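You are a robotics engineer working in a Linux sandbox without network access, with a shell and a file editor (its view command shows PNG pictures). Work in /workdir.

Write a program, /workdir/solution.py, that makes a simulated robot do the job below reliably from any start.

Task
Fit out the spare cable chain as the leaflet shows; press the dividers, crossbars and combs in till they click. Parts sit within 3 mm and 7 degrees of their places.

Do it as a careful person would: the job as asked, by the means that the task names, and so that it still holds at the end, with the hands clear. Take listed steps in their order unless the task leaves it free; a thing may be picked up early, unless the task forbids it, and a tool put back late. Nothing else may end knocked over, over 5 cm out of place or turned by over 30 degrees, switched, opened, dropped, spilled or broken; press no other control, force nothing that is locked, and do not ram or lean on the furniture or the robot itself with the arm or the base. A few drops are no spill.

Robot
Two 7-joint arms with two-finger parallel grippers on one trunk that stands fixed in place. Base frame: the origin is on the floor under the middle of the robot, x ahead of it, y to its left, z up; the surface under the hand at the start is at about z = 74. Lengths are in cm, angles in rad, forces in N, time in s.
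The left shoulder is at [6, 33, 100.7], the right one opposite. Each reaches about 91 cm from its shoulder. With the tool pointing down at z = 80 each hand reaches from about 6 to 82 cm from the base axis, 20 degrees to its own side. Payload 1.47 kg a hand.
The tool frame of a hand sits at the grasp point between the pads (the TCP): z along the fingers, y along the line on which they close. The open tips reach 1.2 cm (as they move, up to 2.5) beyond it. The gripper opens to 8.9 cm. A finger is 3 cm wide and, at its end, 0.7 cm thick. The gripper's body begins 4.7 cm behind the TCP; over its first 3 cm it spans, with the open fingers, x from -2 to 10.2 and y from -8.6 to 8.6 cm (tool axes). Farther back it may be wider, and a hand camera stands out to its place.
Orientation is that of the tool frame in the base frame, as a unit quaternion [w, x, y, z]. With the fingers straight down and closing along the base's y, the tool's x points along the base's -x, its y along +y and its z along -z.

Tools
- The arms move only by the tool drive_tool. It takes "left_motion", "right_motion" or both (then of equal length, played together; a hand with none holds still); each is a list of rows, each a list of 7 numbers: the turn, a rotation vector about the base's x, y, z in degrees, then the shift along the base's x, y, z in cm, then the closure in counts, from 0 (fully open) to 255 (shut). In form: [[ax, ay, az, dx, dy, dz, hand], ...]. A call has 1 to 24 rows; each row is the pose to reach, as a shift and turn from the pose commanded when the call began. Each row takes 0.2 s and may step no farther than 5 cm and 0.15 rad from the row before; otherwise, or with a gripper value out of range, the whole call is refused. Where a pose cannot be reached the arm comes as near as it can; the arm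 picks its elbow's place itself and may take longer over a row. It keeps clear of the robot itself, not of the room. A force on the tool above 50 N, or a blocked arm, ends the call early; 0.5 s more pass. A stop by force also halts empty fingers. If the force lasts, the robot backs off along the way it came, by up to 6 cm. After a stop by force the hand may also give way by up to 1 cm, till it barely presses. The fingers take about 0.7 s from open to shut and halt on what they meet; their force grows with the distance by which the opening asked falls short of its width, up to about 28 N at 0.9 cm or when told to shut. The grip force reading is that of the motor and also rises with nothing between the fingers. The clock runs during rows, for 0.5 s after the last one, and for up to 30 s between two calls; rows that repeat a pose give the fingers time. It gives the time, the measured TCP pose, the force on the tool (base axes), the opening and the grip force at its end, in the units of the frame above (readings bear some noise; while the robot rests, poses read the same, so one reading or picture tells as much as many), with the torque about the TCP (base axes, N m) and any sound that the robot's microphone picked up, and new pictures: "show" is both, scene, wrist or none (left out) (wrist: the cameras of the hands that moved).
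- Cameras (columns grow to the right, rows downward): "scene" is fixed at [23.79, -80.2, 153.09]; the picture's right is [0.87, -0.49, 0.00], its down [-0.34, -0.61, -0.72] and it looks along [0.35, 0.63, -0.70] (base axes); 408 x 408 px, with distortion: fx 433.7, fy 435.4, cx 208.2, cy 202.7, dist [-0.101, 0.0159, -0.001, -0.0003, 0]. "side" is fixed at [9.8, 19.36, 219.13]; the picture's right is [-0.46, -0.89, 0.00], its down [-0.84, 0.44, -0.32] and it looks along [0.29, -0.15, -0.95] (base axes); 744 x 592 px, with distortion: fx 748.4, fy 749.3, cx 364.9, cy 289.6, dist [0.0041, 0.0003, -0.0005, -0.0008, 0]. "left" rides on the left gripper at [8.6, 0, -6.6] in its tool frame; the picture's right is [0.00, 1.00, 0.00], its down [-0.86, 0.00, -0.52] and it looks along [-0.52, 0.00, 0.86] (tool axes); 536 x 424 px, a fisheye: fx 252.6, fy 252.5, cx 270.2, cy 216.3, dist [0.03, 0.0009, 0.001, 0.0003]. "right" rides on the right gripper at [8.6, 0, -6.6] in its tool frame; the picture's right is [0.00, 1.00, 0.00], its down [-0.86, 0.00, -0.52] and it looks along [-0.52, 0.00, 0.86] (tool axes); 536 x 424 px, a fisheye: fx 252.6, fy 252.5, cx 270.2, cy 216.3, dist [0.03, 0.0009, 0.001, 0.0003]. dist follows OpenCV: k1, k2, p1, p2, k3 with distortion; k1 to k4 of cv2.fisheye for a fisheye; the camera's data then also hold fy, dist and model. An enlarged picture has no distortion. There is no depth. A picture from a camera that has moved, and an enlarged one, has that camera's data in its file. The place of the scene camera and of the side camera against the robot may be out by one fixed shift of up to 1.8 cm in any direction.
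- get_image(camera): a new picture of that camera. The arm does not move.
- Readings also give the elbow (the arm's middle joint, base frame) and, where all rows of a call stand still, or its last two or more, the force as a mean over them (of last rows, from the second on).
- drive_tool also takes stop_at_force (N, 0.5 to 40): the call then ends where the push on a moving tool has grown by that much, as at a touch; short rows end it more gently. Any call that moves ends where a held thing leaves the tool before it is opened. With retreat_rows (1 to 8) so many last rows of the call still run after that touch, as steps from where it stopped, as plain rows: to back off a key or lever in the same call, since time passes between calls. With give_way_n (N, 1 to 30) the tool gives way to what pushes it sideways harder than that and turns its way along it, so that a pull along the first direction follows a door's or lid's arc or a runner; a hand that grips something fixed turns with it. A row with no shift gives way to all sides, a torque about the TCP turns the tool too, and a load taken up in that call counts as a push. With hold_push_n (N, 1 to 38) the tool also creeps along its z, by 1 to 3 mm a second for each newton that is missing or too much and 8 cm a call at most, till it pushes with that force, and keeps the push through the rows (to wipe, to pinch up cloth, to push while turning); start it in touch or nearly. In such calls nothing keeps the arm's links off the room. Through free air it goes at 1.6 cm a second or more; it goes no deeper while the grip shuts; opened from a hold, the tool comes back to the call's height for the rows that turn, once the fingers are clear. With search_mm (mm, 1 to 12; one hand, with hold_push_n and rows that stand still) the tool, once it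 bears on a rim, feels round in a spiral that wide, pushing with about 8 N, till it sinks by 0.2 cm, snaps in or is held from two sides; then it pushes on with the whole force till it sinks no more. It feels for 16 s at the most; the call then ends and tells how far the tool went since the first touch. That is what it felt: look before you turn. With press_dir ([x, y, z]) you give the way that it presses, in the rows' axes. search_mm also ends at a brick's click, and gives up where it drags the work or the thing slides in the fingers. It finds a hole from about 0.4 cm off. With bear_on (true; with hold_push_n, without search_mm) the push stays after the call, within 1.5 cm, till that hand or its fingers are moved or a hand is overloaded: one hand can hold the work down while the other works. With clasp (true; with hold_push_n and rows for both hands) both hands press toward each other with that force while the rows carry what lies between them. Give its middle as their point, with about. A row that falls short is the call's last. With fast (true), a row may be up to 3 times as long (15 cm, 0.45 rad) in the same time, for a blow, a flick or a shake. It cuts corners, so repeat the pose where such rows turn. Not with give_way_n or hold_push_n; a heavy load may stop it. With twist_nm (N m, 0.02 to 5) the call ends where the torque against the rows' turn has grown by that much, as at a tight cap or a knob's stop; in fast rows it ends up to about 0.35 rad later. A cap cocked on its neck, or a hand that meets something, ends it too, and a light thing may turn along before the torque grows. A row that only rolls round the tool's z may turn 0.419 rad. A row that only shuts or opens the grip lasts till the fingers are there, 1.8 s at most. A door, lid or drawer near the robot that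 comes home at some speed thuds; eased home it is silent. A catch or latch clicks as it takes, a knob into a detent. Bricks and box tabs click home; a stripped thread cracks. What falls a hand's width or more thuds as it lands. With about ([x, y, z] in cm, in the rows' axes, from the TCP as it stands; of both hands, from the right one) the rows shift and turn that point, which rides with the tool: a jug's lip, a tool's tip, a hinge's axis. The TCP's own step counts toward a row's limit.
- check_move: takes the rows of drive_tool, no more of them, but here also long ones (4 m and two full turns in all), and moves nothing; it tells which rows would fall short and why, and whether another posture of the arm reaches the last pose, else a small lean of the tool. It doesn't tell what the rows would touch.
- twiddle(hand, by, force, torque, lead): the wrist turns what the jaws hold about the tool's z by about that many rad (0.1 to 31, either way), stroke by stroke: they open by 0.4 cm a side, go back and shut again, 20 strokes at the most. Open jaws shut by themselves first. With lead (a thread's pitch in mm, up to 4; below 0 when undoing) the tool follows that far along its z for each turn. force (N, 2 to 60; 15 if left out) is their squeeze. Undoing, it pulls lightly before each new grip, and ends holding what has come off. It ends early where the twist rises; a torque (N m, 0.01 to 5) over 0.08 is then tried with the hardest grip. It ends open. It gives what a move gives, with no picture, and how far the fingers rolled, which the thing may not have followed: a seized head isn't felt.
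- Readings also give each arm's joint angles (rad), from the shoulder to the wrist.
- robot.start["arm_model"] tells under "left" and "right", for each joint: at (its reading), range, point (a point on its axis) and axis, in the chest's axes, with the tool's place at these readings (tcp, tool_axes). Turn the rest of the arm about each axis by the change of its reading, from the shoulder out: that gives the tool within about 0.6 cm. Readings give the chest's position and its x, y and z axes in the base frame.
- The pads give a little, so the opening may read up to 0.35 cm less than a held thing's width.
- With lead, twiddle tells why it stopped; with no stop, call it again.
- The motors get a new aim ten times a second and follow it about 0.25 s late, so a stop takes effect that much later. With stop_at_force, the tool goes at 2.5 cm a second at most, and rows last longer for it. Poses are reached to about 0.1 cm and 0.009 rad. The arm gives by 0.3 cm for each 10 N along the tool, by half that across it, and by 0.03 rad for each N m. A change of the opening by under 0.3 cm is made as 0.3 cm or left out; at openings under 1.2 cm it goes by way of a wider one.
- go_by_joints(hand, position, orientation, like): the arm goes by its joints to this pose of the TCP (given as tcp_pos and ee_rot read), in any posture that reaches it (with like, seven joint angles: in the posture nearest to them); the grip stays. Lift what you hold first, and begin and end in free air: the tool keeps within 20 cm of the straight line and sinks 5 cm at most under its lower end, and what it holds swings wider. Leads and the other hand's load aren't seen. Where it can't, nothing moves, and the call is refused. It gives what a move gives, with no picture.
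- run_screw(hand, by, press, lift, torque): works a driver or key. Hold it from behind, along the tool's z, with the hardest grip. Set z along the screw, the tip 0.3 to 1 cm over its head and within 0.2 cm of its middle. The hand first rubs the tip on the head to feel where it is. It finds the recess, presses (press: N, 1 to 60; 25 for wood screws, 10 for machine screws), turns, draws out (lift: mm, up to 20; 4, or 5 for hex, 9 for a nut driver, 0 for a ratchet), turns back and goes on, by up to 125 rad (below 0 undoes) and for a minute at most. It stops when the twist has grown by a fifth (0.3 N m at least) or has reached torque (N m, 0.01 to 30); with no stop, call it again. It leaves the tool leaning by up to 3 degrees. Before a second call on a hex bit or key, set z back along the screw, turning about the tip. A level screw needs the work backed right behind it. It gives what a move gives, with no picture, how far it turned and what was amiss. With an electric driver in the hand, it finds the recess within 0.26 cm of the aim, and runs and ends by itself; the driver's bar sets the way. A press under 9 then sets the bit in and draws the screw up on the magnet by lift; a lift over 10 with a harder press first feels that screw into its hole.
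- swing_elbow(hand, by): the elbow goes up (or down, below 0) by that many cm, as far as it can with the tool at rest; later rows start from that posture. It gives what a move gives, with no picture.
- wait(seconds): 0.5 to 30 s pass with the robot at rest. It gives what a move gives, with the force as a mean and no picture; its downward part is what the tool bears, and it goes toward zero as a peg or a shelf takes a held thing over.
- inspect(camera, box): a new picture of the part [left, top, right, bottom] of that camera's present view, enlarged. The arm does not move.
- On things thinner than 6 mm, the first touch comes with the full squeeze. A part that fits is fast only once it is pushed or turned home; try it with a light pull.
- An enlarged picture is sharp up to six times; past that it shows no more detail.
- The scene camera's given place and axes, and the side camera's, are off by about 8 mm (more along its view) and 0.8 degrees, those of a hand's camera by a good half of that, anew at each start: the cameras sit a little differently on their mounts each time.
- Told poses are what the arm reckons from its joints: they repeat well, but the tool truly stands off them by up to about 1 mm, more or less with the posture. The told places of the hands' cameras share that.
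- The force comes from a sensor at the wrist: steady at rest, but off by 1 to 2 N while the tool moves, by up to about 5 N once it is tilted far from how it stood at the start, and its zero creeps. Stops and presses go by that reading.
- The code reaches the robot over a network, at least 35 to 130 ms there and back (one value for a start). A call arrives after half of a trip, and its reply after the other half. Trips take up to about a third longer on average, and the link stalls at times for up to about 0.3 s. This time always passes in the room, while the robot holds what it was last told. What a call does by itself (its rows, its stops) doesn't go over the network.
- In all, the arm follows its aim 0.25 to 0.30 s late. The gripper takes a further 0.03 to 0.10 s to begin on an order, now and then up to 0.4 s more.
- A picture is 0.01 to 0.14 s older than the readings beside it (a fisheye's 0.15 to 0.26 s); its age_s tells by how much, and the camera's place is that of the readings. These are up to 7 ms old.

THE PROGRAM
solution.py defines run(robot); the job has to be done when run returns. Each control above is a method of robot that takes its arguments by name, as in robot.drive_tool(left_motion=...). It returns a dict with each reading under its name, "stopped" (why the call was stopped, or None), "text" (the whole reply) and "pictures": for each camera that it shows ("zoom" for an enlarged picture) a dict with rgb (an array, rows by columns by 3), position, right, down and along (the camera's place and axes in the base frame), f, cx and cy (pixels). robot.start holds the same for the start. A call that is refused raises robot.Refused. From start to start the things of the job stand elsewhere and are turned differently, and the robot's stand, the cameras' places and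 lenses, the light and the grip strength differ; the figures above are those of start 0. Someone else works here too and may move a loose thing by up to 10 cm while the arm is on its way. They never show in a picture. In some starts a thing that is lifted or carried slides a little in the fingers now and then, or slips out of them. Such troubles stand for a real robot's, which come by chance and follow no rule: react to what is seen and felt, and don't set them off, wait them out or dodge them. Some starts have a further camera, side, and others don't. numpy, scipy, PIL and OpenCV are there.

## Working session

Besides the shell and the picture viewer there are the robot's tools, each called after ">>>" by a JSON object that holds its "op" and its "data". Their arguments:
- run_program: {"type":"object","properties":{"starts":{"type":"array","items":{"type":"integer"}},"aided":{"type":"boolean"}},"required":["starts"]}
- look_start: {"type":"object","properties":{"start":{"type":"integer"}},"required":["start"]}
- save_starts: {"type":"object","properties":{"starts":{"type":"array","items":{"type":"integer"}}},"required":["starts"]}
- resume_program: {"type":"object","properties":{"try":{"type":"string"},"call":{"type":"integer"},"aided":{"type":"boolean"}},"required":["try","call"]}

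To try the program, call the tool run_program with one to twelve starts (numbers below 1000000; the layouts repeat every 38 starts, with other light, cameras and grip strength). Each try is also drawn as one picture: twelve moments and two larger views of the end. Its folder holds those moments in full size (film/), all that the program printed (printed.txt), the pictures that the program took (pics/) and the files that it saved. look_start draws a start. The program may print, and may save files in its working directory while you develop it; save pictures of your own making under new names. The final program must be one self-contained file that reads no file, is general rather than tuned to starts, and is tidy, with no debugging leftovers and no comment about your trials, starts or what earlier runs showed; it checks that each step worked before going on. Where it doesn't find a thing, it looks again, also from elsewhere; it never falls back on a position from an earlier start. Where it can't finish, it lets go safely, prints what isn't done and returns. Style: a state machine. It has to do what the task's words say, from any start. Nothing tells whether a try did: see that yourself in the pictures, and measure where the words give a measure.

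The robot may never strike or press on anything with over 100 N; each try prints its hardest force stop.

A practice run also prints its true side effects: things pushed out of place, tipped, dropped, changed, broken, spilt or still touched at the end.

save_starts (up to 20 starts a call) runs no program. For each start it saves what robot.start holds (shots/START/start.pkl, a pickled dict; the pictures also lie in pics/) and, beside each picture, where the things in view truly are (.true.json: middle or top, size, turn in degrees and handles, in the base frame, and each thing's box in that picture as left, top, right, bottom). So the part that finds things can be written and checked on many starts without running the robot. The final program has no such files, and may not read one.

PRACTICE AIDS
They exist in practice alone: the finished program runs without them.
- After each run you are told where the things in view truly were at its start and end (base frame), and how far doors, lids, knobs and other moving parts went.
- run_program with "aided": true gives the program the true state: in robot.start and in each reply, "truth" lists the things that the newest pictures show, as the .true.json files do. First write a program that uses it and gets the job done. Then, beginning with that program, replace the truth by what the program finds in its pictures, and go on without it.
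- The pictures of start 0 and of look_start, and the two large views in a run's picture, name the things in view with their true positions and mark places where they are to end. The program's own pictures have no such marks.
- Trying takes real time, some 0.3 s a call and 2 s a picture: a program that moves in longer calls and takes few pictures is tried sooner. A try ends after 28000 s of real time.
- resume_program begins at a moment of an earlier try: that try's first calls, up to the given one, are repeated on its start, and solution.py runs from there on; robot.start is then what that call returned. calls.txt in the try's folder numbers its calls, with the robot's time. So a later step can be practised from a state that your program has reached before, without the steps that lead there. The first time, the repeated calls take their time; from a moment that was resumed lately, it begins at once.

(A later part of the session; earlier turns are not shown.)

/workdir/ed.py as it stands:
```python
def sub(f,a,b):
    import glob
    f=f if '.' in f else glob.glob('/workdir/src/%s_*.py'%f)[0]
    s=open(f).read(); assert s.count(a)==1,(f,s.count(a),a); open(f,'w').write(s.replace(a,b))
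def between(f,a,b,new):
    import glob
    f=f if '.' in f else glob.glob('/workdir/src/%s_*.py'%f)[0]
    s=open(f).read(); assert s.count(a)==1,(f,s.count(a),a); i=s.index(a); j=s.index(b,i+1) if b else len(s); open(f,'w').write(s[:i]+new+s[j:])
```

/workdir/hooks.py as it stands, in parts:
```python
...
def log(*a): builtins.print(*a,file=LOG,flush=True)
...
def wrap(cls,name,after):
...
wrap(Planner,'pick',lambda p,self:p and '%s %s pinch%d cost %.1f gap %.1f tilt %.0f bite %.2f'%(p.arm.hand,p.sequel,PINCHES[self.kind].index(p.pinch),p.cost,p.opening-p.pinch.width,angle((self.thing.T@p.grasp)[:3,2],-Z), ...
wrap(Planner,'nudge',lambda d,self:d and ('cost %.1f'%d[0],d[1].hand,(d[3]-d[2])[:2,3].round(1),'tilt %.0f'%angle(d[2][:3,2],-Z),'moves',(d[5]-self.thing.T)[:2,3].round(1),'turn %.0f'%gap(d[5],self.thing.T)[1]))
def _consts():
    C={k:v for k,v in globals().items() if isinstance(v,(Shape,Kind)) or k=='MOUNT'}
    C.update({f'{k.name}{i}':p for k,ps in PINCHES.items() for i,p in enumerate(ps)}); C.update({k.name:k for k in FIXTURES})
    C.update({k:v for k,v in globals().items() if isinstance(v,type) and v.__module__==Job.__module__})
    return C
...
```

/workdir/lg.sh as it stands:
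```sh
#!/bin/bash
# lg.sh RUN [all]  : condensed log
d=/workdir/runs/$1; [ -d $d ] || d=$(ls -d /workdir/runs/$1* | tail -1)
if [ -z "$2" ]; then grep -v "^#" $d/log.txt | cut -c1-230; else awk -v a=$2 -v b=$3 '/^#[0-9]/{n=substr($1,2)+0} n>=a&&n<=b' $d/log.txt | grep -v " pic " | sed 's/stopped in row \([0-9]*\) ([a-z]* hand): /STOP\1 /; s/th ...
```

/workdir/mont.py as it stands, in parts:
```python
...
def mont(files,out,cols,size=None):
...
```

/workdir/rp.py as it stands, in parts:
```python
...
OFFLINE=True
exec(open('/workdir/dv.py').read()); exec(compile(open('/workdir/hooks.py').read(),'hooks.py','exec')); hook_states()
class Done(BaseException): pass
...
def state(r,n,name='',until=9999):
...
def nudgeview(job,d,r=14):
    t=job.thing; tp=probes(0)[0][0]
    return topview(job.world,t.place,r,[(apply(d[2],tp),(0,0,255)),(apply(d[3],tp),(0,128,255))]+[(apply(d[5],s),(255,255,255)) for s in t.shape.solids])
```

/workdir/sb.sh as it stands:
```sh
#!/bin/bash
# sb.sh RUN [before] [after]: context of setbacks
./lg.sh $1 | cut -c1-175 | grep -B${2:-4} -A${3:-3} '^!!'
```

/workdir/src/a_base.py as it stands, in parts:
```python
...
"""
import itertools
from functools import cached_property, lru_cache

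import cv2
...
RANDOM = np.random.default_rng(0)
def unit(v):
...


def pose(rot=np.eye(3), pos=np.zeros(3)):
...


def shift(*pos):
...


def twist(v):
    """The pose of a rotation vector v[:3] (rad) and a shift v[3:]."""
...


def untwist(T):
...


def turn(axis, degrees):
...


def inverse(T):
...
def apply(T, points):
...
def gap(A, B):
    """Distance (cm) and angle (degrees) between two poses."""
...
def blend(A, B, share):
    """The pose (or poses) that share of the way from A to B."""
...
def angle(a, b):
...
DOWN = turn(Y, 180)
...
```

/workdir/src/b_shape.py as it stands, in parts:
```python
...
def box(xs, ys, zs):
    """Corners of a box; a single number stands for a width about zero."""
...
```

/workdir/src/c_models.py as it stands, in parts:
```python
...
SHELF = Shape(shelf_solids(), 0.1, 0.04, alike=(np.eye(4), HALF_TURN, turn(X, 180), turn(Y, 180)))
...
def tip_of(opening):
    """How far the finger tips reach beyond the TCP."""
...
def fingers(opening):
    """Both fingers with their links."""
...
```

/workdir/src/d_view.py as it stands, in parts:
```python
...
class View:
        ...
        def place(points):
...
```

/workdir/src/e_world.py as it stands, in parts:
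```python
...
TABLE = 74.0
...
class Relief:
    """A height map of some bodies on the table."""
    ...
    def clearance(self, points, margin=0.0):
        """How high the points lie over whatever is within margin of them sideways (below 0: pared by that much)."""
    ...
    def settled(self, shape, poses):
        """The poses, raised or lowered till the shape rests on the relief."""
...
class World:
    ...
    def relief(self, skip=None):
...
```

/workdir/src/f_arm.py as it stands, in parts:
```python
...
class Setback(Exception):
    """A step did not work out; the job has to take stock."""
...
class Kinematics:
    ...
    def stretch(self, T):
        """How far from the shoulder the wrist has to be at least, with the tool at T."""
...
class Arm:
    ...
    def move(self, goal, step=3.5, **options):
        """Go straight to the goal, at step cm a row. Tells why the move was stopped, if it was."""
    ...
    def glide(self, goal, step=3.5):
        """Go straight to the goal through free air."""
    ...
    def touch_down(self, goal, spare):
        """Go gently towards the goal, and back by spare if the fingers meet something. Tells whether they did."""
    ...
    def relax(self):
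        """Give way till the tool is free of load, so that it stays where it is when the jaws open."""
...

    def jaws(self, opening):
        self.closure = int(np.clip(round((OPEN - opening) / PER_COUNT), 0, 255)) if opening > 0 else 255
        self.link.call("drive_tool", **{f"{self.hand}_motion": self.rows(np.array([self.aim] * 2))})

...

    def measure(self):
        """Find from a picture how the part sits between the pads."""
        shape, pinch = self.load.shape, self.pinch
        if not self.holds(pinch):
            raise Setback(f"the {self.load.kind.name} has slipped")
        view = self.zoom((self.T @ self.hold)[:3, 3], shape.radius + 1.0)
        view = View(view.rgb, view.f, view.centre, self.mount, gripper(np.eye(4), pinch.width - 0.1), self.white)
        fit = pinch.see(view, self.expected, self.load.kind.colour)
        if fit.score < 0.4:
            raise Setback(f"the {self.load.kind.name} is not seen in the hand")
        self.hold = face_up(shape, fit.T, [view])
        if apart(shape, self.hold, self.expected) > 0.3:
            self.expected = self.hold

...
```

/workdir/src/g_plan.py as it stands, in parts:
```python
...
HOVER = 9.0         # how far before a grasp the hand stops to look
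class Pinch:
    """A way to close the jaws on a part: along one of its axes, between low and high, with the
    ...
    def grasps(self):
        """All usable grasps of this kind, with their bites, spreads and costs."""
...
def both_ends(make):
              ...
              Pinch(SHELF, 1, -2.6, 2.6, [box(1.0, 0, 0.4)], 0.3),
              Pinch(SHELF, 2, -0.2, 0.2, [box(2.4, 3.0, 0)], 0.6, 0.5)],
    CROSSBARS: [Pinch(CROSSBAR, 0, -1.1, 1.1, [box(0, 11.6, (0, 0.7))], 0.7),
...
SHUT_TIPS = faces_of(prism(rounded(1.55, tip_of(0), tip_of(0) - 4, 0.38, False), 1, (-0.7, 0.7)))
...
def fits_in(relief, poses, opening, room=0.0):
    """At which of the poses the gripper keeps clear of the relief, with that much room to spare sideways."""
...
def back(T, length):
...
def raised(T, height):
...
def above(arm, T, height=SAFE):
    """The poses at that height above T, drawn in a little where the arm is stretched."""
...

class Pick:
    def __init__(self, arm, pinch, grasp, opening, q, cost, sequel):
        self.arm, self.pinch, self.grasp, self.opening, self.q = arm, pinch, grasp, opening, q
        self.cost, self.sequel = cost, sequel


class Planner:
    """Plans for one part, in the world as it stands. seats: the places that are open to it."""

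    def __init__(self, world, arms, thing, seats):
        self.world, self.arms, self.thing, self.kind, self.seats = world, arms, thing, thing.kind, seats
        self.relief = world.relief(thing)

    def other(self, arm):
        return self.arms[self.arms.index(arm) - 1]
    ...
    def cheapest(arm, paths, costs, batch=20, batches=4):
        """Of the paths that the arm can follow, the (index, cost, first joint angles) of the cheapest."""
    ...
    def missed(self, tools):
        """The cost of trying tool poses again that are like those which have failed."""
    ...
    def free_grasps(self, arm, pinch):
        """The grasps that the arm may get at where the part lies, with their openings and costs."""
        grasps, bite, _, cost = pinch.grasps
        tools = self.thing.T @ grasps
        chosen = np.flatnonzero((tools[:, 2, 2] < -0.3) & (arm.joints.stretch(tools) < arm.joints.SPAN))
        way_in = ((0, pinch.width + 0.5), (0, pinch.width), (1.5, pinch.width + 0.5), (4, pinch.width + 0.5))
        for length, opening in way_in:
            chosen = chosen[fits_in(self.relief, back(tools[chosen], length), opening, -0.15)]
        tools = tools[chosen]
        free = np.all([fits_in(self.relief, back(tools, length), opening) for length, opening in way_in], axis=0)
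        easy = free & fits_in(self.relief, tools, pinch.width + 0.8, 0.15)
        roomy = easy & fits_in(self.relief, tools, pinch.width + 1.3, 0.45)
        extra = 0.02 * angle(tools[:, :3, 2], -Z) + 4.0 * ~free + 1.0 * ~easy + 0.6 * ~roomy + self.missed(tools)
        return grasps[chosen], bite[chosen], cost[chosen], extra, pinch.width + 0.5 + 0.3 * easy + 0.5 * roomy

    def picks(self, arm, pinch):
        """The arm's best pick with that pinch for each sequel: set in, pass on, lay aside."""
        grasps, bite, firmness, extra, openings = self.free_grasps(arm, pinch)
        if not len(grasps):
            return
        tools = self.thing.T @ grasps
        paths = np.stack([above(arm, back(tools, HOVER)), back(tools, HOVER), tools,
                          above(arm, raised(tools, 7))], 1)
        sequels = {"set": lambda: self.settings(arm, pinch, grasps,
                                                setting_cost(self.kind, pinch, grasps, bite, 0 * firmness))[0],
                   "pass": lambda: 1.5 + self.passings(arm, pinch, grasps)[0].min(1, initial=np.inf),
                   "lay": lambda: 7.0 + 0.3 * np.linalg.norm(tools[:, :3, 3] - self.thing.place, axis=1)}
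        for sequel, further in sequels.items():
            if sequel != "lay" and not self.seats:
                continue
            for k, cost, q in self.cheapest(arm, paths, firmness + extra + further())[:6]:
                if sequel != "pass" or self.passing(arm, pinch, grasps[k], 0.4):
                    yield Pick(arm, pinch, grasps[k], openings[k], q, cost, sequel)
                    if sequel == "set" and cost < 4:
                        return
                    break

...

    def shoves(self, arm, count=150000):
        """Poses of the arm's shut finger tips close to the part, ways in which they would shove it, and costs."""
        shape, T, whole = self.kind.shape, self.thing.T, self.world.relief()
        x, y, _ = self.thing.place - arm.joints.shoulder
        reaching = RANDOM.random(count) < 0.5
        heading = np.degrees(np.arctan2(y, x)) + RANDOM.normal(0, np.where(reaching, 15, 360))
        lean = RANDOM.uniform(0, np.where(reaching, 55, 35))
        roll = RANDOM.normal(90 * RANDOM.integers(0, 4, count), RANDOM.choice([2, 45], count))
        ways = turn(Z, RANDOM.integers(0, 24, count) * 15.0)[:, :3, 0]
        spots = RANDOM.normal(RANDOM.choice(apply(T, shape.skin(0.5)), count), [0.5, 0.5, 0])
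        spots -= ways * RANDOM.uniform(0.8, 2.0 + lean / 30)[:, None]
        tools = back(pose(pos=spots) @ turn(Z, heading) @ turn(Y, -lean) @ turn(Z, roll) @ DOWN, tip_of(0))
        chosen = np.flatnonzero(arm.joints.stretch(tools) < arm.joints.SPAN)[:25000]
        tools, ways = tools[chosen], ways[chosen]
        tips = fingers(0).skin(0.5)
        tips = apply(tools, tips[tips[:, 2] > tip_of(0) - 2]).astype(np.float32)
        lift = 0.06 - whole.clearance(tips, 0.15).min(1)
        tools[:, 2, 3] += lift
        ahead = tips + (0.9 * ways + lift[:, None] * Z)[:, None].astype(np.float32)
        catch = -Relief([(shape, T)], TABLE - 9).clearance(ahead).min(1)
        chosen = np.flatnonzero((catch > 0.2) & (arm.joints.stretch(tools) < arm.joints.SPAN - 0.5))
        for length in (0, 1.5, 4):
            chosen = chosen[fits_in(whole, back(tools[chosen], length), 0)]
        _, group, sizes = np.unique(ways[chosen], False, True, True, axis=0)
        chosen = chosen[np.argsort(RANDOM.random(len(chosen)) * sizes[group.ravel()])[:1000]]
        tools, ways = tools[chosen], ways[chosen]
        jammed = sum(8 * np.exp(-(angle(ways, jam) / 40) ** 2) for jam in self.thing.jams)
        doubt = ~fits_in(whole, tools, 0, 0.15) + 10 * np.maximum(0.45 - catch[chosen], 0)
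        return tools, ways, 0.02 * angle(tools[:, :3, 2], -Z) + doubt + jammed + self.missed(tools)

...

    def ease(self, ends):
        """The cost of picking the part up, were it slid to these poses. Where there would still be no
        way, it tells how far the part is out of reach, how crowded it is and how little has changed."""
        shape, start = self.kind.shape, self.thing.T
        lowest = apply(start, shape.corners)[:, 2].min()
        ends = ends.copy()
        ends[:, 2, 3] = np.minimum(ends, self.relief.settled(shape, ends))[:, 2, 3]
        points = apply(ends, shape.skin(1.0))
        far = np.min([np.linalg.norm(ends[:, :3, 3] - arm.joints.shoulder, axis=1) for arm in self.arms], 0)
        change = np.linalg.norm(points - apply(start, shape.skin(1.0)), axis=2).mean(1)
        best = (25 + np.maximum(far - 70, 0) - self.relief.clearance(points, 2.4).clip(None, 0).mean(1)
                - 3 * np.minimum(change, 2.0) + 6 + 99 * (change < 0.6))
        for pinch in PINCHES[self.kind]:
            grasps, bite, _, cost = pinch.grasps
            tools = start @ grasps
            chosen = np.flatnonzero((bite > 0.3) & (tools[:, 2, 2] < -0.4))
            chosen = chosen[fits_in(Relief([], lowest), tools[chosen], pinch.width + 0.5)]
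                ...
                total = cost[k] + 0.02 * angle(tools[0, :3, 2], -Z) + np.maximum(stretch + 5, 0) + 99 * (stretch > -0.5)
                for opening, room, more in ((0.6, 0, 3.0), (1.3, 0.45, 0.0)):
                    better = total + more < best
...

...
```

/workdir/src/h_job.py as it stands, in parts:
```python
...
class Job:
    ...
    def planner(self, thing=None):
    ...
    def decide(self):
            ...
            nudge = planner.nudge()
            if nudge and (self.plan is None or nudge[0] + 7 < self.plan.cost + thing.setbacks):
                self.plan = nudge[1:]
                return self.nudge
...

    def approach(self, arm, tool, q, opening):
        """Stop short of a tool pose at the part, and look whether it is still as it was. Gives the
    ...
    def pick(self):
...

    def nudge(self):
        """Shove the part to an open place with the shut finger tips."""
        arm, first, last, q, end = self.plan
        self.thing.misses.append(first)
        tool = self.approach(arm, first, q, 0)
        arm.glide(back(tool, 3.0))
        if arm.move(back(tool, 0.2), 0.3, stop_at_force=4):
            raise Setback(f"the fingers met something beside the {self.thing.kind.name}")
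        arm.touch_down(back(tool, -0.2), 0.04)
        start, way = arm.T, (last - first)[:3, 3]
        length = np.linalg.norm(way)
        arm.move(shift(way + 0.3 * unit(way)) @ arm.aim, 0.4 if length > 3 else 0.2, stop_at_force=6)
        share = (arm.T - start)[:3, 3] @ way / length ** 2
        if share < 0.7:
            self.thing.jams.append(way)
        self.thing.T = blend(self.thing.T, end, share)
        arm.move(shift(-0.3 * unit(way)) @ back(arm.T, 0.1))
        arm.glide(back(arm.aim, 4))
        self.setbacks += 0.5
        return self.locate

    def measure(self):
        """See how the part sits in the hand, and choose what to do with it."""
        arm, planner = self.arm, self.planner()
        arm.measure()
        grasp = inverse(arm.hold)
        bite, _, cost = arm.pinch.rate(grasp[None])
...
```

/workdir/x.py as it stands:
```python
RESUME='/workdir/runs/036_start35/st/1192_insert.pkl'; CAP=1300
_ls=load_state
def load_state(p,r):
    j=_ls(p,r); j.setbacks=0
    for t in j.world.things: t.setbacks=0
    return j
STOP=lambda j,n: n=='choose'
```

```bash
cd /workdir && ./lg.sh 039_start104 626 662 | cut -c1-330; for r in 105 106 107 109 110; do echo "######## $r"; ./sb.sh 039_start$r 3 5; done
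```

```text
#626 868 drive l 2  [56.51, -6.19, 89.0] F [0.6, -0.6, 0.9] w 5.76 0.1 
#627 870 go_by l 0  [39.62, 32.03, 91.75] F [1.1, -0.3, 1.0] w 5.76 0.0 
#628 871 drive l 1  [39.65, 31.99, 91.76] F [0.6, -0.1, 0.7] w 5.76 0.0 
#631 874 drive l 3  [33.17, 38.34, 91.75] F [0.6, -0.3, 0.6] w 5.76 0.0 
    relocate True 0.77 d[-0.02  0.   -0.05] r[ 0.  -0.  -0.1] at [32.19 30.36 74.68] tilt 0  (0.2s)
== decide crossbar call 633 cpu 109 setbacks 0
    pick right set pinch0 cost 1.3 gap 1.3 tilt 0 bite 1.13 (1.5s)
== pick crossbar call 633 cpu 110 setbacks 0
#634 880 go_by l 0  [36.02, 40.03, 100.01] F [0.8, -0.7, 0.9] w 5.76 0.1 
#635 883 go_by r 0  [31.86, 29.5, 89.01] F [0.1, 0.5, 1.0] w 3.36 0.0 
#636 885 drive r 2  [31.86, 29.51, 89.02] F [-0.3, 0.5, 1.1] w 3.36 0.1 
#637 887 drive r 1  [32.02, 29.97, 87.42] F [-0.4, 0.9, 0.7] w 3.36 0.1 
#638 888 drive r 1  [32.02, 29.98, 87.33] F [-0.3, 0.9, 0.8] w 3.36 0.1 
!! pick: the right arm fell 1.7 cm and 0 degrees short
== recover crossbar call 638 cpu 110 setbacks 1
#639 890 drive r 4  [32.01, 29.97, 90.19] F [-0.1, 0.4, 0.7] w 3.36 0.1 
#640 891 drive r 1  [32.02, 29.97, 90.3] F [-0.3, 0.5, 0.6] w 3.36 0.0 
== locate crossbar call 640 cpu 110 setbacks 1
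#641 894 go_by r 0  [36.04, -39.94, 100.0] F [-0.2, 0.2, 0.5] w 3.36 0.0 
#642 898 go_by l 0  [39.65, 31.97, 91.77] F [0.9, -0.5, 0.9] w 5.76 0.0 
#643 898 drive l 1  [39.64, 31.99, 91.77] F [0.7, -0.3, 1.1] w 5.76 0.0 
#646 901 drive l 3  [33.18, 38.29, 91.68] F [0.5, -0.9, 0.8] w 5.76 0.1 
    relocate True 0.77 d[-0.05  0.02  0.01] r[-0.  0.  0.] at [32.14 30.38 74.68] tilt 0  (0.2s)
== decide crossbar call 648 cpu 111 setbacks 1
    pick right set pinch0 cost 1.3 gap 1.3 tilt 0 bite 1.13 (1.3s)
== pick crossbar call 648 cpu 112 setbacks 1
#649 907 go_by l 0  [36.01, 40.01, 100.06] F [0.8, -0.6, 0.8] w 5.76 0.0 
#650 911 go_by r 0  [31.84, 29.46, 89.05] F [-0.3, 0.8, 0.7] w 3.36 0.1 
#651 912 drive r 2  [31.77, 29.54, 89.01] F [0.1, 0.6, 0.9] w 3.36 0.1 
#652 913 drive r 1  [32.02, 30.03, 86.86] F [-0.1, 0.6, 0.3] w 3.36 0.0 
#653 914 drive r 1  [32.0, 30.07, 86.93] F [-0.1, 0.5, 0.8] w 3.36 0.1 
!! pick: the right arm fell 1.3 cm and 0 degrees short
== recover crossbar call 653 cpu 112 setbacks 2
#654 916 drive r 4  [31.99, 30.05, 89.97] F [-0.4, 0.5, 0.6] w 3.36 0.1 
== choose crossbar call 654 cpu 112 setbacks 2
== locate crossbar call 654 cpu 112 setbacks 2
#- go_by_joints REFUSED go_by_joints was refused: it found no way there; nothing moved
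#- go_by_joints REFUSED go_by_joints was refused: it found no way there; nothing moved
#- go_by_joints REFUSED go_by_joints was refused: it found no way there; nothing moved
#- go_by_joints REFUSED go_by_joints was refused: it found no way there; nothing moved
#- go_by_joints REFUSED go_by_joints was refused: it found no way there; nothing moved
!! locate: the right arm finds no free way
== recover crossbar call 654 cpu 113 setbacks 3
== locate crossbar call 654 cpu 113 setbacks 3
#655 920 go_by r 0  [35.98, -40.02, 100.0] F [0.0, 0.3, 1.0] w 3.36 0.1 
#656 922 go_by l 0  [35.96, 7.5, 91.74] F [0.6, -0.4, 0.6] w 5.76 0.1 
#657 923 drive l 1  [35.99, 7.52, 91.76] F [0.9, -0.2, 0.7] w 5.76 0.2 
#660 925 drive l 3  [26.94, 7.5, 91.68] F [0.6, -0.3, 1.1] w 5.76 0.0 
    relocate True 0.84 d[-0.03  0.01 -0.05] r[ -0.1  -0.  179.8] at [31.79  1.11 74.67] tilt 0  (0.2s)
== decide crossbar call 662 cpu 113 setbacks 3
    pick right set pinch0 cost 1.1 gap 1.3 tilt 0 bite 1.13 (1.4s)
== pick crossbar call 662 cpu 115 setbacks 3
######## 105
    pick right pass pinch0 cost 4.5 gap 1.3 tilt 22 bite 1.13 (1.7s)
== pick divider call 200 cpu 31 setbacks 0
    verify 0.86 n234 d[-0.01 -0.04 -0.06] r[-0.2  0.4  0.1]  (0.0s)
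!! pick: the right hand has lost what it held
== recover divider call 210 cpu 32 setbacks 1
== locate divider call 214 cpu 32 setbacks 1
    relocate True 0.84 d[-0.37 -1.18 -0.01] r[ -0.1  -0.6 -12.9] at [ 74.85 -14.67  74.46] tilt 97  (0.7s)
== decide divider call 221 cpu 33 setbacks 1
    pick right pass pinch0 cost 5.0 gap 1.3 tilt 7 bite 0.93 (2.0s)
######## 106
== measure crossbar call 508 cpu 67 setbacks 0
    see 0.76 n153 d[ 0.18 -0.02  0.34] r[-0.2  0.6  0.1] hold [0.12 0.02 2.3 ]  (0.2s)
== carry crossbar call 510 cpu 67 setbacks 0
!! carry: the left arm was stopped: stopped (left hand): the held thing left the tool; the commanded pose is now the measured one
== recover crossbar call 511 cpu 67 setbacks 1
== locate crossbar call 513 cpu 67 setbacks 1
    refit_chain True 0.88 n668 moved [ 0.01 -0.04  0.01] now [56.49  4.98 73.99] r[-0.   0.  -0.1] (0.1s)
    relocate True 0.82 d[ 4.82  6.56 -5.09] r[ 128.4 -126.1   -0.3] at [66.52 15.47 74.69] tilt 180  (1.7s)
== locate crossbar call 521 cpu 69 setbacks 1.25
--
    pick left pass pinch0 cost 9.1 gap 0.5 tilt 15 bite 0.38 (1.1s)
== pick crossbar call 528 cpu 71 setbacks 1.25
    verify 0.77 n239 d[ 0.12  0.2  -0.  ] r[-0.1  0.   0. ]  (0.1s)
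!! pick: the jaws shut to 0.0 cm on the crossbar, not to 2.2
== recover crossbar call 538 cpu 71 setbacks 2.25
== choose crossbar call 540 cpu 71 setbacks 2.25
== locate crossbar call 540 cpu 72 setbacks 2.25
    relocate True 0.81 d[-0.04  0.03 -0.01] r[ -0.   -0.  179.9] at [79.08 35.91 74.68] tilt 0  (0.2s)
== decide crossbar call 547 cpu 72 setbacks 2.25
######## 107
    pick right pass pinch0 cost 4.1 gap 1.3 tilt 0 bite 0.93 (9.6s)
== pick divider call 196 cpu 48 setbacks 0
    verify 0.80 n220 d[ 0.05  0.05 -0.  ] r[ 0.  -0.  -0.2]  (0.0s)
!! pick: the right hand has lost what it held
== recover divider call 207 cpu 48 setbacks 1
== locate divider call 209 cpu 48 setbacks 1
    relocate True 0.80 d[0.03 0.62 0.  ] r[-0.   0.   0.7] at [43.49 13.86 74.47] tilt 97  (1.2s)
== decide divider call 217 cpu 49 setbacks 1
    pick left pass pinch0 cost 4.2 gap 1.3 tilt 0 bite 0.93 (9.2s)
--
    pick left set pinch0 cost 1.3 gap 1.3 tilt 0 bite 0.63 (0.4s)
== pick crossbar call 630 cpu 89 setbacks 0
    verify 0.91 n190 d[ 0.02  0.   -0.07] r[ 0.2 -0.3 -0.1]  (0.1s)
!! pick: the fingers met something on their way to the crossbar
== recover crossbar call 637 cpu 89 setbacks 1
== locate crossbar call 639 cpu 89 setbacks 1
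    relocate True 0.74 d[3.75 5.04 0.  ] r[  0.1   0.1 170.5] at [74.55 37.81 74.68] tilt 0  (2.1s)
== locate crossbar call 646 cpu 91 setbacks 1.25
    relocate True 0.74 d[0.05 0.02 0.01] r[  -0.1   -0.  -179.9] at [74.6  37.83 74.68] tilt 0  (0.2s)
######## 109
    pick right pass pinch1 cost 4.1 gap 1.3 tilt 0 bite 0.63 (6.5s)
== pick comb call 811 cpu 114 setbacks 0
    verify 0.93 n233 d[ 0.06 -0.05 -0.06] r[-0.1 -0.4 -0.1]  (0.1s)
!! pick: the jaws shut to 0.0 cm on the comb, not to 3.8
== recover comb call 820 cpu 114 setbacks 1
== locate comb call 822 cpu 114 setbacks 1
    relocate True 0.85 d[ 4.45  4.67 -0.01] r[ 0.   0.  -5.8] at [42.45  4.58 74.59] tilt 90  (0.8s)
== locate comb call 829 cpu 115 setbacks 1.25
    relocate True 0.75 d[-0.08 -0.01  0.01] r[-0.   0.   0.2] at [42.37  4.57 74.6 ] tilt 90  (0.3s)
######## 110
== measure divider call 142 cpu 29 setbacks 1.0
    see 0.78 n213 d[-0.04 -0.07 -0.03] r[0.  0.1 0.3] hold [-2.47 -0.    2.3 ]  (0.2s)
== hand_over divider call 144 cpu 30 setbacks 1.0
!! hand_over: the right arm was stopped: stopped (right hand): the held thing left the tool; the commanded pose is now the measured one
== recover divider call 145 cpu 30 setbacks 2.0
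== locate divider call 147 cpu 30 setbacks 2.0
    relocate True 0.58 d[-4.21  9.4  -0.11] r[-4.7 71.5 52. ] at [39.62  9.47 75.89] tilt 69  (2.1s)
== locate divider call 154 cpu 32 setbacks 2.25
    relocate True 0.66 d[ 0.25 -0.43 -0.59] r[ -5.1 163.1  30.2] at [39.87  9.04 75.3 ] tilt 90  (2.1s)
--
== measure divider call 190 cpu 48 setbacks 2.25
    see 0.62 n69 d[-0.   -0.   -0.01] r[0.  0.4 0. ] hold [-0.3  -0.    2.37]  (0.2s)
== carry divider call 192 cpu 48 setbacks 2.25
!! carry: the left arm was stopped: stopped (left hand): the held thing left the tool; the commanded pose is now the measured one
== recover divider call 193 cpu 48 setbacks 3.25
== locate divider call 195 cpu 48 setbacks 3.25
    refit_chain True 0.91 n662 moved [ 0.04 -0.02 -0.01] now [61.48 14.85 73.99] r[-0.   0.  -0.2] (0.2s)
    relocate True 0.77 d[-0.   -7.97 -2.09] r[ 84.9  83.5 -61.6] at [63.16 13.02 75.32] tilt 110  (2.7s)
== locate divider call 202 cpu 51 setbacks 3.5
```

```bash
cd /workdir && cp -r src old/src_ctx11 && python - <<'EOF'
exec(open('ed.py').read())
between('g','    def shoves(self, arm, count=150000):','    def ease(self, ends):','''    def set_down(self, arm, count, behind):
        """Random level ways, and poses of the arm's shut finger tips (with points on them) that are set down on
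        the part or behind it."""
        x, y, _ = self.thing.place - arm.joints.shoulder
        reaching = RANDOM.random(count) < 0.5
        heading = np.degrees(np.arctan2(y, x)) + RANDOM.normal(0, np.where(reaching, 15, 360))
        lean = RANDOM.uniform(0, np.where(reaching, 55, 35))
        roll = RANDOM.normal(90 * RANDOM.integers(0, 4, count), RANDOM.choice([2, 45], count))
        ways = turn(Z, RANDOM.integers(0, 24, count) * 15.0)[:, :3, 0]
        spots = RANDOM.normal(RANDOM.choice(apply(self.thing.T, self.kind.shape.skin(0.5)), count), [0.5, 0.5, 0])
        spots -= behind * ways * RANDOM.uniform(0.8, 2.0 + lean / 30)[:, None]
        tools = back(pose(pos=spots) @ turn(Z, heading) @ turn(Y, -lean) @ turn(Z, roll) @ DOWN, tip_of(0))
        chosen = np.flatnonzero(arm.joints.stretch(tools) < arm.joints.SPAN)[:count // 6]
        tips = fingers(0).skin(0.5)
        tips = apply(tools[chosen], tips[tips[:, 2] > tip_of(0) - 2]).astype(np.float32)
        lift = (0.06 - self.whole.clearance(tips, 0.15).min(1))[:, None] * Z
        return ways[chosen], pose(pos=lift) @ tools[chosen], tips + lift[:, None].astype(np.float32)

    def strokes(self, arm, drag):
        """Poses of the arm's shut finger tips from which they would drag the part or shove it, the ways and costs."""
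        ways, tools, tips = self.set_down(arm, 60000 if drag else 150000, not drag)
        own = Relief([(self.kind.shape, self.thing.T)], TABLE - 9)
        if drag:
            heights = own.clearance(tips, -0.15)
            weights = np.exp(-np.abs(heights) / 0.05)[..., None] + 1e-9
            off = ((weights * tips).sum(1) / weights.sum(1) - apply(self.thing.T, self.kind.shape.middle))[:, :2]
            good = (heights.min(1) < 0.15) & (self.relief.clearance(tips, 0.15).min(1) > 0.3)
            doubt = 2 + 4 * np.linalg.norm(off, axis=1) / self.kind.shape.radius + 0.03 * angle(tools[:, :3, 2], -Z)
        else:
            catch = -own.clearance(tips + 0.9 * ways[:, None].astype(np.float32)).min(1)
            good, doubt = catch > 0.2, 10 * np.maximum(0.45 - catch, 0)
        chosen = np.flatnonzero(good & (arm.joints.stretch(tools) < arm.joints.SPAN - 0.5))
        for length in (0, 1.5, 4):
            chosen = chosen[fits_in(self.relief if drag else self.whole, back(tools[chosen], length), 0)]
        _, group, sizes = np.unique(ways[chosen], False, True, True, axis=0)
        chosen = chosen[np.argsort(RANDOM.random(len(chosen)) * sizes[group.ravel()])[:1000]]
        tools, ways = tools[chosen], ways[chosen]
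        jammed = sum(8 * np.exp(-(angle(ways, jam) / 40) ** 2) for jam in self.thing.jams)
        tight = ~fits_in(self.relief if drag else self.whole, tools, 0, 0.15)
        return tools, ways, 0.02 * angle(tools[:, :3, 2], -Z) + doubt[chosen] + tight + jammed + self.missed(tools)

    def shoved(self, T, tips, ways):
        """The part's poses once it has yielded to the finger tips; whether they touch it, and whether from the side."""
        shape, rows = self.kind.shape, np.arange(len(T))
        skin = shape.skin(shape.radius / 8)
        inertia = apply(self.thing.T, skin)[:, :2].var(0).sum()
        normals = tips[:, :3, :3] @ SHUT_TIPS[:, :3].T
        level = np.linalg.norm(normals[:, :2], axis=1) + 1e-6
        contacts = []
        for _ in range(2):
            points = apply(T, skin)
            depths = -(apply(inverse(raised(tips, 0.15)), points) @ SHUT_TIPS[:, :3].T + SHUT_TIPS[:, 3]) / level[:, None]
            point = depths.min(2).argmax(1)
            face = depths[rows, point].argmin(1)
            depth, normal = depths[rows, point, face], unit(normals[rows, :, face] * [1, 1, 0])
            contacts.append((depth > 0, level[rows, face] > 0.6))
            middle = apply(T, shape.middle[None])[:, 0]
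            force, lever = normal + 0.6 * ways, points[rows, point] - middle
            spin = np.cross(lever, force) * Z / inertia
            size = np.maximum(depth, 0) / np.maximum(((force + np.cross(spin, lever)) * normal).sum(1), 0.3)
            T = pose(pos=middle) @ twist(np.c_[spin, force] * size[:, None]) @ pose(pos=-middle) @ T
        return T, *contacts[0]

    def slides(self, tools, ways, drag, step=0.25):
        """Slide the part in thought. Yields, for several lengths, the strokes that get so far, with the
        poses of the tool and of the part then."""
        skin = self.kind.shape.skin(self.kind.shape.radius / 8)
        sunk = np.minimum(self.relief.clearance(apply(self.thing.T, skin), -0.15), 0)
        spins = turn(Z, drag * step * RANDOM.choice([-8, -4, -2, 0, 0, 2, 4, 8], len(tools)))
        alive, T = np.arange(len(tools)), np.tile(self.thing.T, (len(tools), 1, 1))
        for length in np.arange(step, 12.1 - 6 * drag, step):
            if not len(alive):
                return
            motion = pose(pos=tools[:, :3, 3] + step * ways[alive]) @ spins[alive] @ pose(pos=-tools[:, :3, 3])
            tools = motion @ tools
            if drag:
                T, good = motion @ T, True
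            else:
                T, touching, sideways = self.shoved(T, tools, ways[alive])
                good = np.where(touching, sideways, length < 1.3)
            climb = np.maximum(sunk - self.relief.clearance(apply(T, skin), -0.15), 0).max(1)
            T[:, 2, 3] += climb
            good &= climb < 0.25
            if length % 1 == 0 or length < 2 * drag:
                good[good] = fits_in(self.relief, tools[good], 0)
            alive, tools, T = alive[good], tools[good], T[good]
            if 1 - drag <= length <= 2 or length in (2.5, 3, 4, 6, 8, 10, 12):
                yield length, alive, tools, T

''')
between('g','    def nudge(self):',None,'''    def nudge(self):
        """The cheapest way to slide the part to where it can be picked up, or None."""
        options = []
        for arm, drag in itertools.product(self.arms, (False, True)):
            tools, ways, costs = self.strokes(arm, drag)
            for length, alive, lasts, ends in self.slides(tools, ways, drag):
                options += [(arm, drag, tools[k], last, end, costs[k] + 0.15 * length)
                            for k, last, end in zip(alive, lasts, ends)]
        if not options:
            return None
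        arms, drags, first, last, ends, costs = map(np.array, zip(*options))
        change = untwist(ends @ inverse(self.thing.T))
        change = np.c_[ends[:, :2, 3] - self.thing.place[:2], 2 * change[:, 2]]
        _, some, group = np.unique(np.round(3 * change / np.sqrt(np.abs(change) + 0.05)), True, True, axis=0)
        costs = costs + self.ease(ends[some])[group.ravel()] + 0.03 * gap(self.thing.T, ends)[1]
        found = []
        for arm in self.arms:
            paths = np.stack([above(arm, back(first, HOVER)), back(first, HOVER), first, last, back(last, 5)], 1)
            found += [Nudge(arm, drags[k], first[k], last[k], q, ends[k], cost)
                      for k, cost, q in self.cheapest(arm, paths, np.where(arms == arm, costs, np.inf))[:1]]
        return min(found, key=lambda nudge: nudge.cost, default=None)
''')
between('g','class Pick:','class Planner:','''# How to pick a part up, and what then. q: the joint angles above it.
Pick = namedtuple("Pick", "arm pinch grasp opening q cost sequel")
# How to slide it, dragged under the finger tips or shoved by them, from their first pose to their last.
Nudge = namedtuple("Nudge", "arm drag first last q end cost")


''')
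sub('a','import itertools\n','import itertools\nfrom collections import namedtuple\n')
sub('g','''        self.relief = world.relief(thing)

''','''        self.relief, self.whole = world.relief(thing), world.relief()

''')
sub('g','''              Pinch(SHELF, 2, -0.2, 0.2, [box(2.4, 3.0, 0)], 0.6, 0.5)],''','''              Pinch(SHELF, 2, -0.2, 0.2, [box(2.4, 3.0, 0)], 0.6, 0.5),
              Pinch(SHELF, 0, -0.5, 0.5, both_ends(lambda s: box(0, (s * 1.6, s * 2.6), 0.4)), 0.2, 2.0, 0.1)],''')
between('g','        way_in = ((0, pinch.width + 0.5)','    def picks(','''        def clear(tools, spare, room):
            free = np.ones(len(tools), bool)
            for length, wider in ((0, spare), (0, 0), (1.5, spare), (4, spare)):
                free[free] = fits_in(self.relief, back(tools[free], length), pinch.width + wider, room)
            return free

        chosen = chosen[clear(tools[chosen], 0.3, -0.3)]
        tools = tools[chosen]
        snug, free = clear(tools, 0.5, -0.15), clear(tools, 0.5, 0)
        easy = free & fits_in(self.relief, tools, pinch.width + 0.8, 0.15)
        roomy = easy & fits_in(self.relief, tools, pinch.width + 1.3, 0.45)
        extra = 0.02 * angle(tools[:, :3, 2], -Z) + 5.0 * ~snug + 4.0 * ~free + 1.0 * ~easy + 0.6 * ~roomy
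        openings = pinch.width + 0.3 + 0.2 * snug + 0.3 * easy + 0.5 * roomy
        return grasps[chosen], bite[chosen], cost[chosen], extra + self.missed(tools), openings

''')
sub('g','''arm.joints.SPAN))
        def clear''','''arm.joints.SPAN))

        def clear''')
sub('g','''((0.6, 0, 3.0), (1.3, 0.45, 0.0)):''','''((0.3, -0.15, 9.0), (0.6, 0, 3.0), (1.3, 0.45, 0.0)):''')
sub('h','''            if nudge and (self.plan is None or nudge[0] + 7 < self.plan.cost + thing.setbacks):
                self.plan = nudge[1:]''','''            if nudge and (self.plan is None or nudge.cost + 7 < self.plan.cost + thing.setbacks):
                self.plan = nudge''')
between('h','    def nudge(self):','    def measure(self):','''    def nudge(self):
        """Slide the part to an open place with the shut finger tips."""
        thing, plan = self.thing, self.plan
        arm = plan.arm
        thing.misses.append(plan.first)
        tool = self.approach(arm, plan.first, plan.q, 0)
        arm.glide(back(tool, 3.0))
        if arm.move(back(tool, 0.25 + 0.25 * plan.drag), 0.3, stop_at_force=4):
            raise Setback(f"the fingers met something near the {thing.kind.name}")
        arm.touch_down(back(tool, -0.2 - 0.3 * plan.drag), 0.04 * (not plan.drag))
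        start, way = arm.T, (plan.last - plan.first)[:3, 3]
        length = np.linalg.norm(way)
        if plan.drag:
            arm.drag(plan.last @ inverse(plan.first) @ start)
        else:
            arm.move(shift(way + 0.3 * unit(way)) @ arm.aim, 0.4 if length > 3 else 0.2, stop_at_force=6)
        share = (arm.T - start)[:3, 3] @ way / length ** 2
        if share < 0.7:
            thing.jams.append(way)
        thing.T = blend(thing.T, plan.end, share)
        arm.move(shift(-0.3 * (not plan.drag) * unit(way)) @ back(arm.T, 0.1))
        arm.glide(back(arm.aim, 4))
        self.setbacks += 0.5
        return self.locate

''')
sub('f','''    def jaws(self, opening):''','''    def drag(self, goal):
        """Take the finger tips, lightly pressed on what they touch, to a goal at their level."""
        for _ in range(2):
            rest = pose(goal[:3, :3] @ self.T[:3, :3].T @ self.aim[:3, :3], (self.aim + (goal - self.T))[:3, 3])
            rest[2, 3] = self.aim[2, 3]
            if self.move(rest, 0.2, hold_push_n=4, press_dir=[0, 0, -1], stop_at_force=10):
                break
        self.relax()

    def jaws(self, opening):''')
between('hooks.py',"wrap(Planner,'nudge'","def _consts","""wrap(Planner,'nudge',lambda d,self:d and ('cost %.1f'%d.cost,d.arm.hand,'drag' if d.drag else 'shove',(d.last-d.first)[:2,3].round(1),'tilt %.0f'%angle(d.first[:3,2],-Z),'moves',(d.end-self.thing.T)[:2,3].round(1),'turn %.0f'%gap(d.end,self.thing.T)[1]))
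""")
sub('rp.py',"[(apply(d[2],tp),(0,0,255)),(apply(d[3],tp),(0,128,255))]+[(apply(d[5],s)","[(apply(d.first,tp),(0,0,255)),(apply(d.last,tp),(0,128,255))]+[(apply(d.end,s)")
open('t15.py','w').write('''# plan offline from a decide state
exec(open('rp.py').read()); ims=[]
for a in sys.argv[1:]:
    r,n=a.split(':'); job=state(r,int(n),'decide'); t=job.thing; t.misses=[]; t.jams=[]; t.setbacks=0
    log(r,n,t.kind.name,apply(inverse(job.world.chain),t.place),t.place,'tilt',angle(t.T[:3,2],Z))
    P=job.planner(); P.pick(); d=P.nudge()
    if d:
        ims.append(nudgeview(job,d,t.shape.radius*2.5)); t.T=P.relief.settled(t.shape,d.end[None])[0]; job.planner().pick()
if ims: mont(ims,'v/a.png',min(3,len(ims)))
''')
EOF
python t15.py 036_69:790 036_67:851 029_49:821 039_111:1077 039_111:883 039_111:1500
```

```text
036_69 790 shelf [ 2.39 -9.17  0.59] [58.84  0.8  74.58] tilt 1.8858504347713525
    pick None (0.9s)
    nudge ('cost 34.3', 'left', 'drag', array([-1.4, -0.4]), 'tilt 17', 'moves', array([-1.4, -0.4]), 'turn 0') (1.7s)
    pick right pass pinch0 cost 18.7 gap 0.3 tilt 15 bite 0.24 (0.7s)
036_67 851 shelf [ 0.06 -9.24  0.6 ] [56.65  0.69 74.59] tilt 0.018563954476289536
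    pick None (0.0s)
    nudge ('cost 33.6', 'right', 'drag', array([-1.5,  0. ]), 'tilt 5', 'moves', array([-1.5, -0.1]), 'turn 6') (1.5s)
    pick None (0.0s)
029_49 821 shelf [  1.98 -13.2    1.15] [58.22  1.82 75.13] tilt 0.8147688991846642
    pick None (0.0s)
    nudge ('cost 15.1', 'left', 'drag', array([ 0., -6.]), 'tilt 9', 'moves', array([-0.6, -6. ]), 'turn 24') (1.5s)
    pick right pass pinch0 cost 6.8 gap 1.3 tilt 1 bite 0.24 (1.4s)
039_111 1077 comb [  0.23 -16.25   1.5 ] [ 61.71 -11.25  75.47] tilt 105.96100489430748
    pick None (0.5s)
    nudge ('cost 7.6', 'right', 'drag', array([ 0., -6.]), 'tilt 18', 'moves', array([ 0.1, -5.9]), 'turn 24') (2.7s)
    pick left pass pinch1 cost 5.2 gap 1.3 tilt 16 bite 0.50 (4.3s)
039_111 883 comb [9.9  6.59 0.59] [71.48 11.71 74.6 ] tilt 89.97302165533051
    pick None (0.0s)
    nudge ('cost 31.5', 'left', 'shove', array([0.8, 2.9]), 'tilt 2', 'moves', array([-0.1,  2.1]), 'turn 3') (1.9s)
    pick None (0.0s)
039_111 1500 comb [ -0.6  -15.91   1.55] [ 60.92 -10.87  75.52] tilt 100.71831535971646
    pick None (0.0s)
    nudge ('cost 6.3', 'right', 'drag', array([ 0., -4.]), 'tilt 3', 'moves', array([ 0.4, -3.4]), 'turn 16') (2.1s)
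    pick right lay pinch1 cost 9.8 gap 0.8 tilt 11 bite 0.63 (2.2s)
```

```bash
cd /workdir && ls && wc -l src/*.py && cat rs.sh && cat build.py
```

```text
ba.py
build.py
chain13.pkl
chainfit.py
collect.py
dev.py
dv.py
e1.py
e2.py
e3.py
e4.py
e5.py
ed.py
fing.py
hooks.py
inj.py
ins.py
kin0.py
lg.sh
lib0.py
lib1.py
lib2.py
loc
loc_base_0.res
loc_base_1.res
loc_new_0.res
loc_new_1.res
mksee.py
mont.py
o1.txt
o2.txt
old
pics
pk.py
pk2.py
pv.pkl
rp.py
rs.sh
runs
sb.sh
sc.py
see
see.out
shots
solution.py
src
start0
t.py
t10.py
t11.py
t12.py
t13.py
t13s.py
t14.py
t15.py
t16.py
t17.py
t18.py
t19.py
t2.py
t20.py
t21.py
t22.py
t23.py
t24.py
t3.py
t4.py
t5.py
t6.py
t8.py
t9.py
tsee.py
tsee2.py
tsee3.py
v
worlds
x.py
x_survey.py
xd.txt
    98 src/a_base.py
   151 src/b_shape.py
   132 src/c_models.py
   371 src/d_view.py
   397 src/e_world.py
   291 src/f_arm.py
   542 src/g_plan.py
   514 src/h_job.py
  2496 total
#!/bin/bash
# rs.sh RUN CALL STATE CAP : build a resume version
cat > x.py <<EOT
RESUME='/workdir/runs/$1/st/$(printf %04d $2)_$3.pkl'; CAP=$4
_ls=load_state
def load_state(p,r):
    j=_ls(p,r); j.setbacks=0
    for t in j.world.things: t.setbacks=0
    return j
$5
EOT
ls /workdir/runs/$1/st/$(printf %04d $2)_$3.pkl && python build.py x.py
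import glob,sys
src=''.join(open(f).read() for f in sorted(glob.glob('/workdir/src/*.py')))
if len(sys.argv)>1:
    src="import os\nos.environ['OMP_NUM_THREADS']=os.environ['OPENBLAS_NUM_THREADS']='1'\n"+src+''.join('\n\n'+open(f).read() for f in ['/workdir/hooks.py']+[a for a in sys.argv[1:] if a.endswith('.py')])
open('/workdir/solution.py','w').write(src)
compile(src,'solution.py','exec'); print(len(src.split('\n')),'lines')
```

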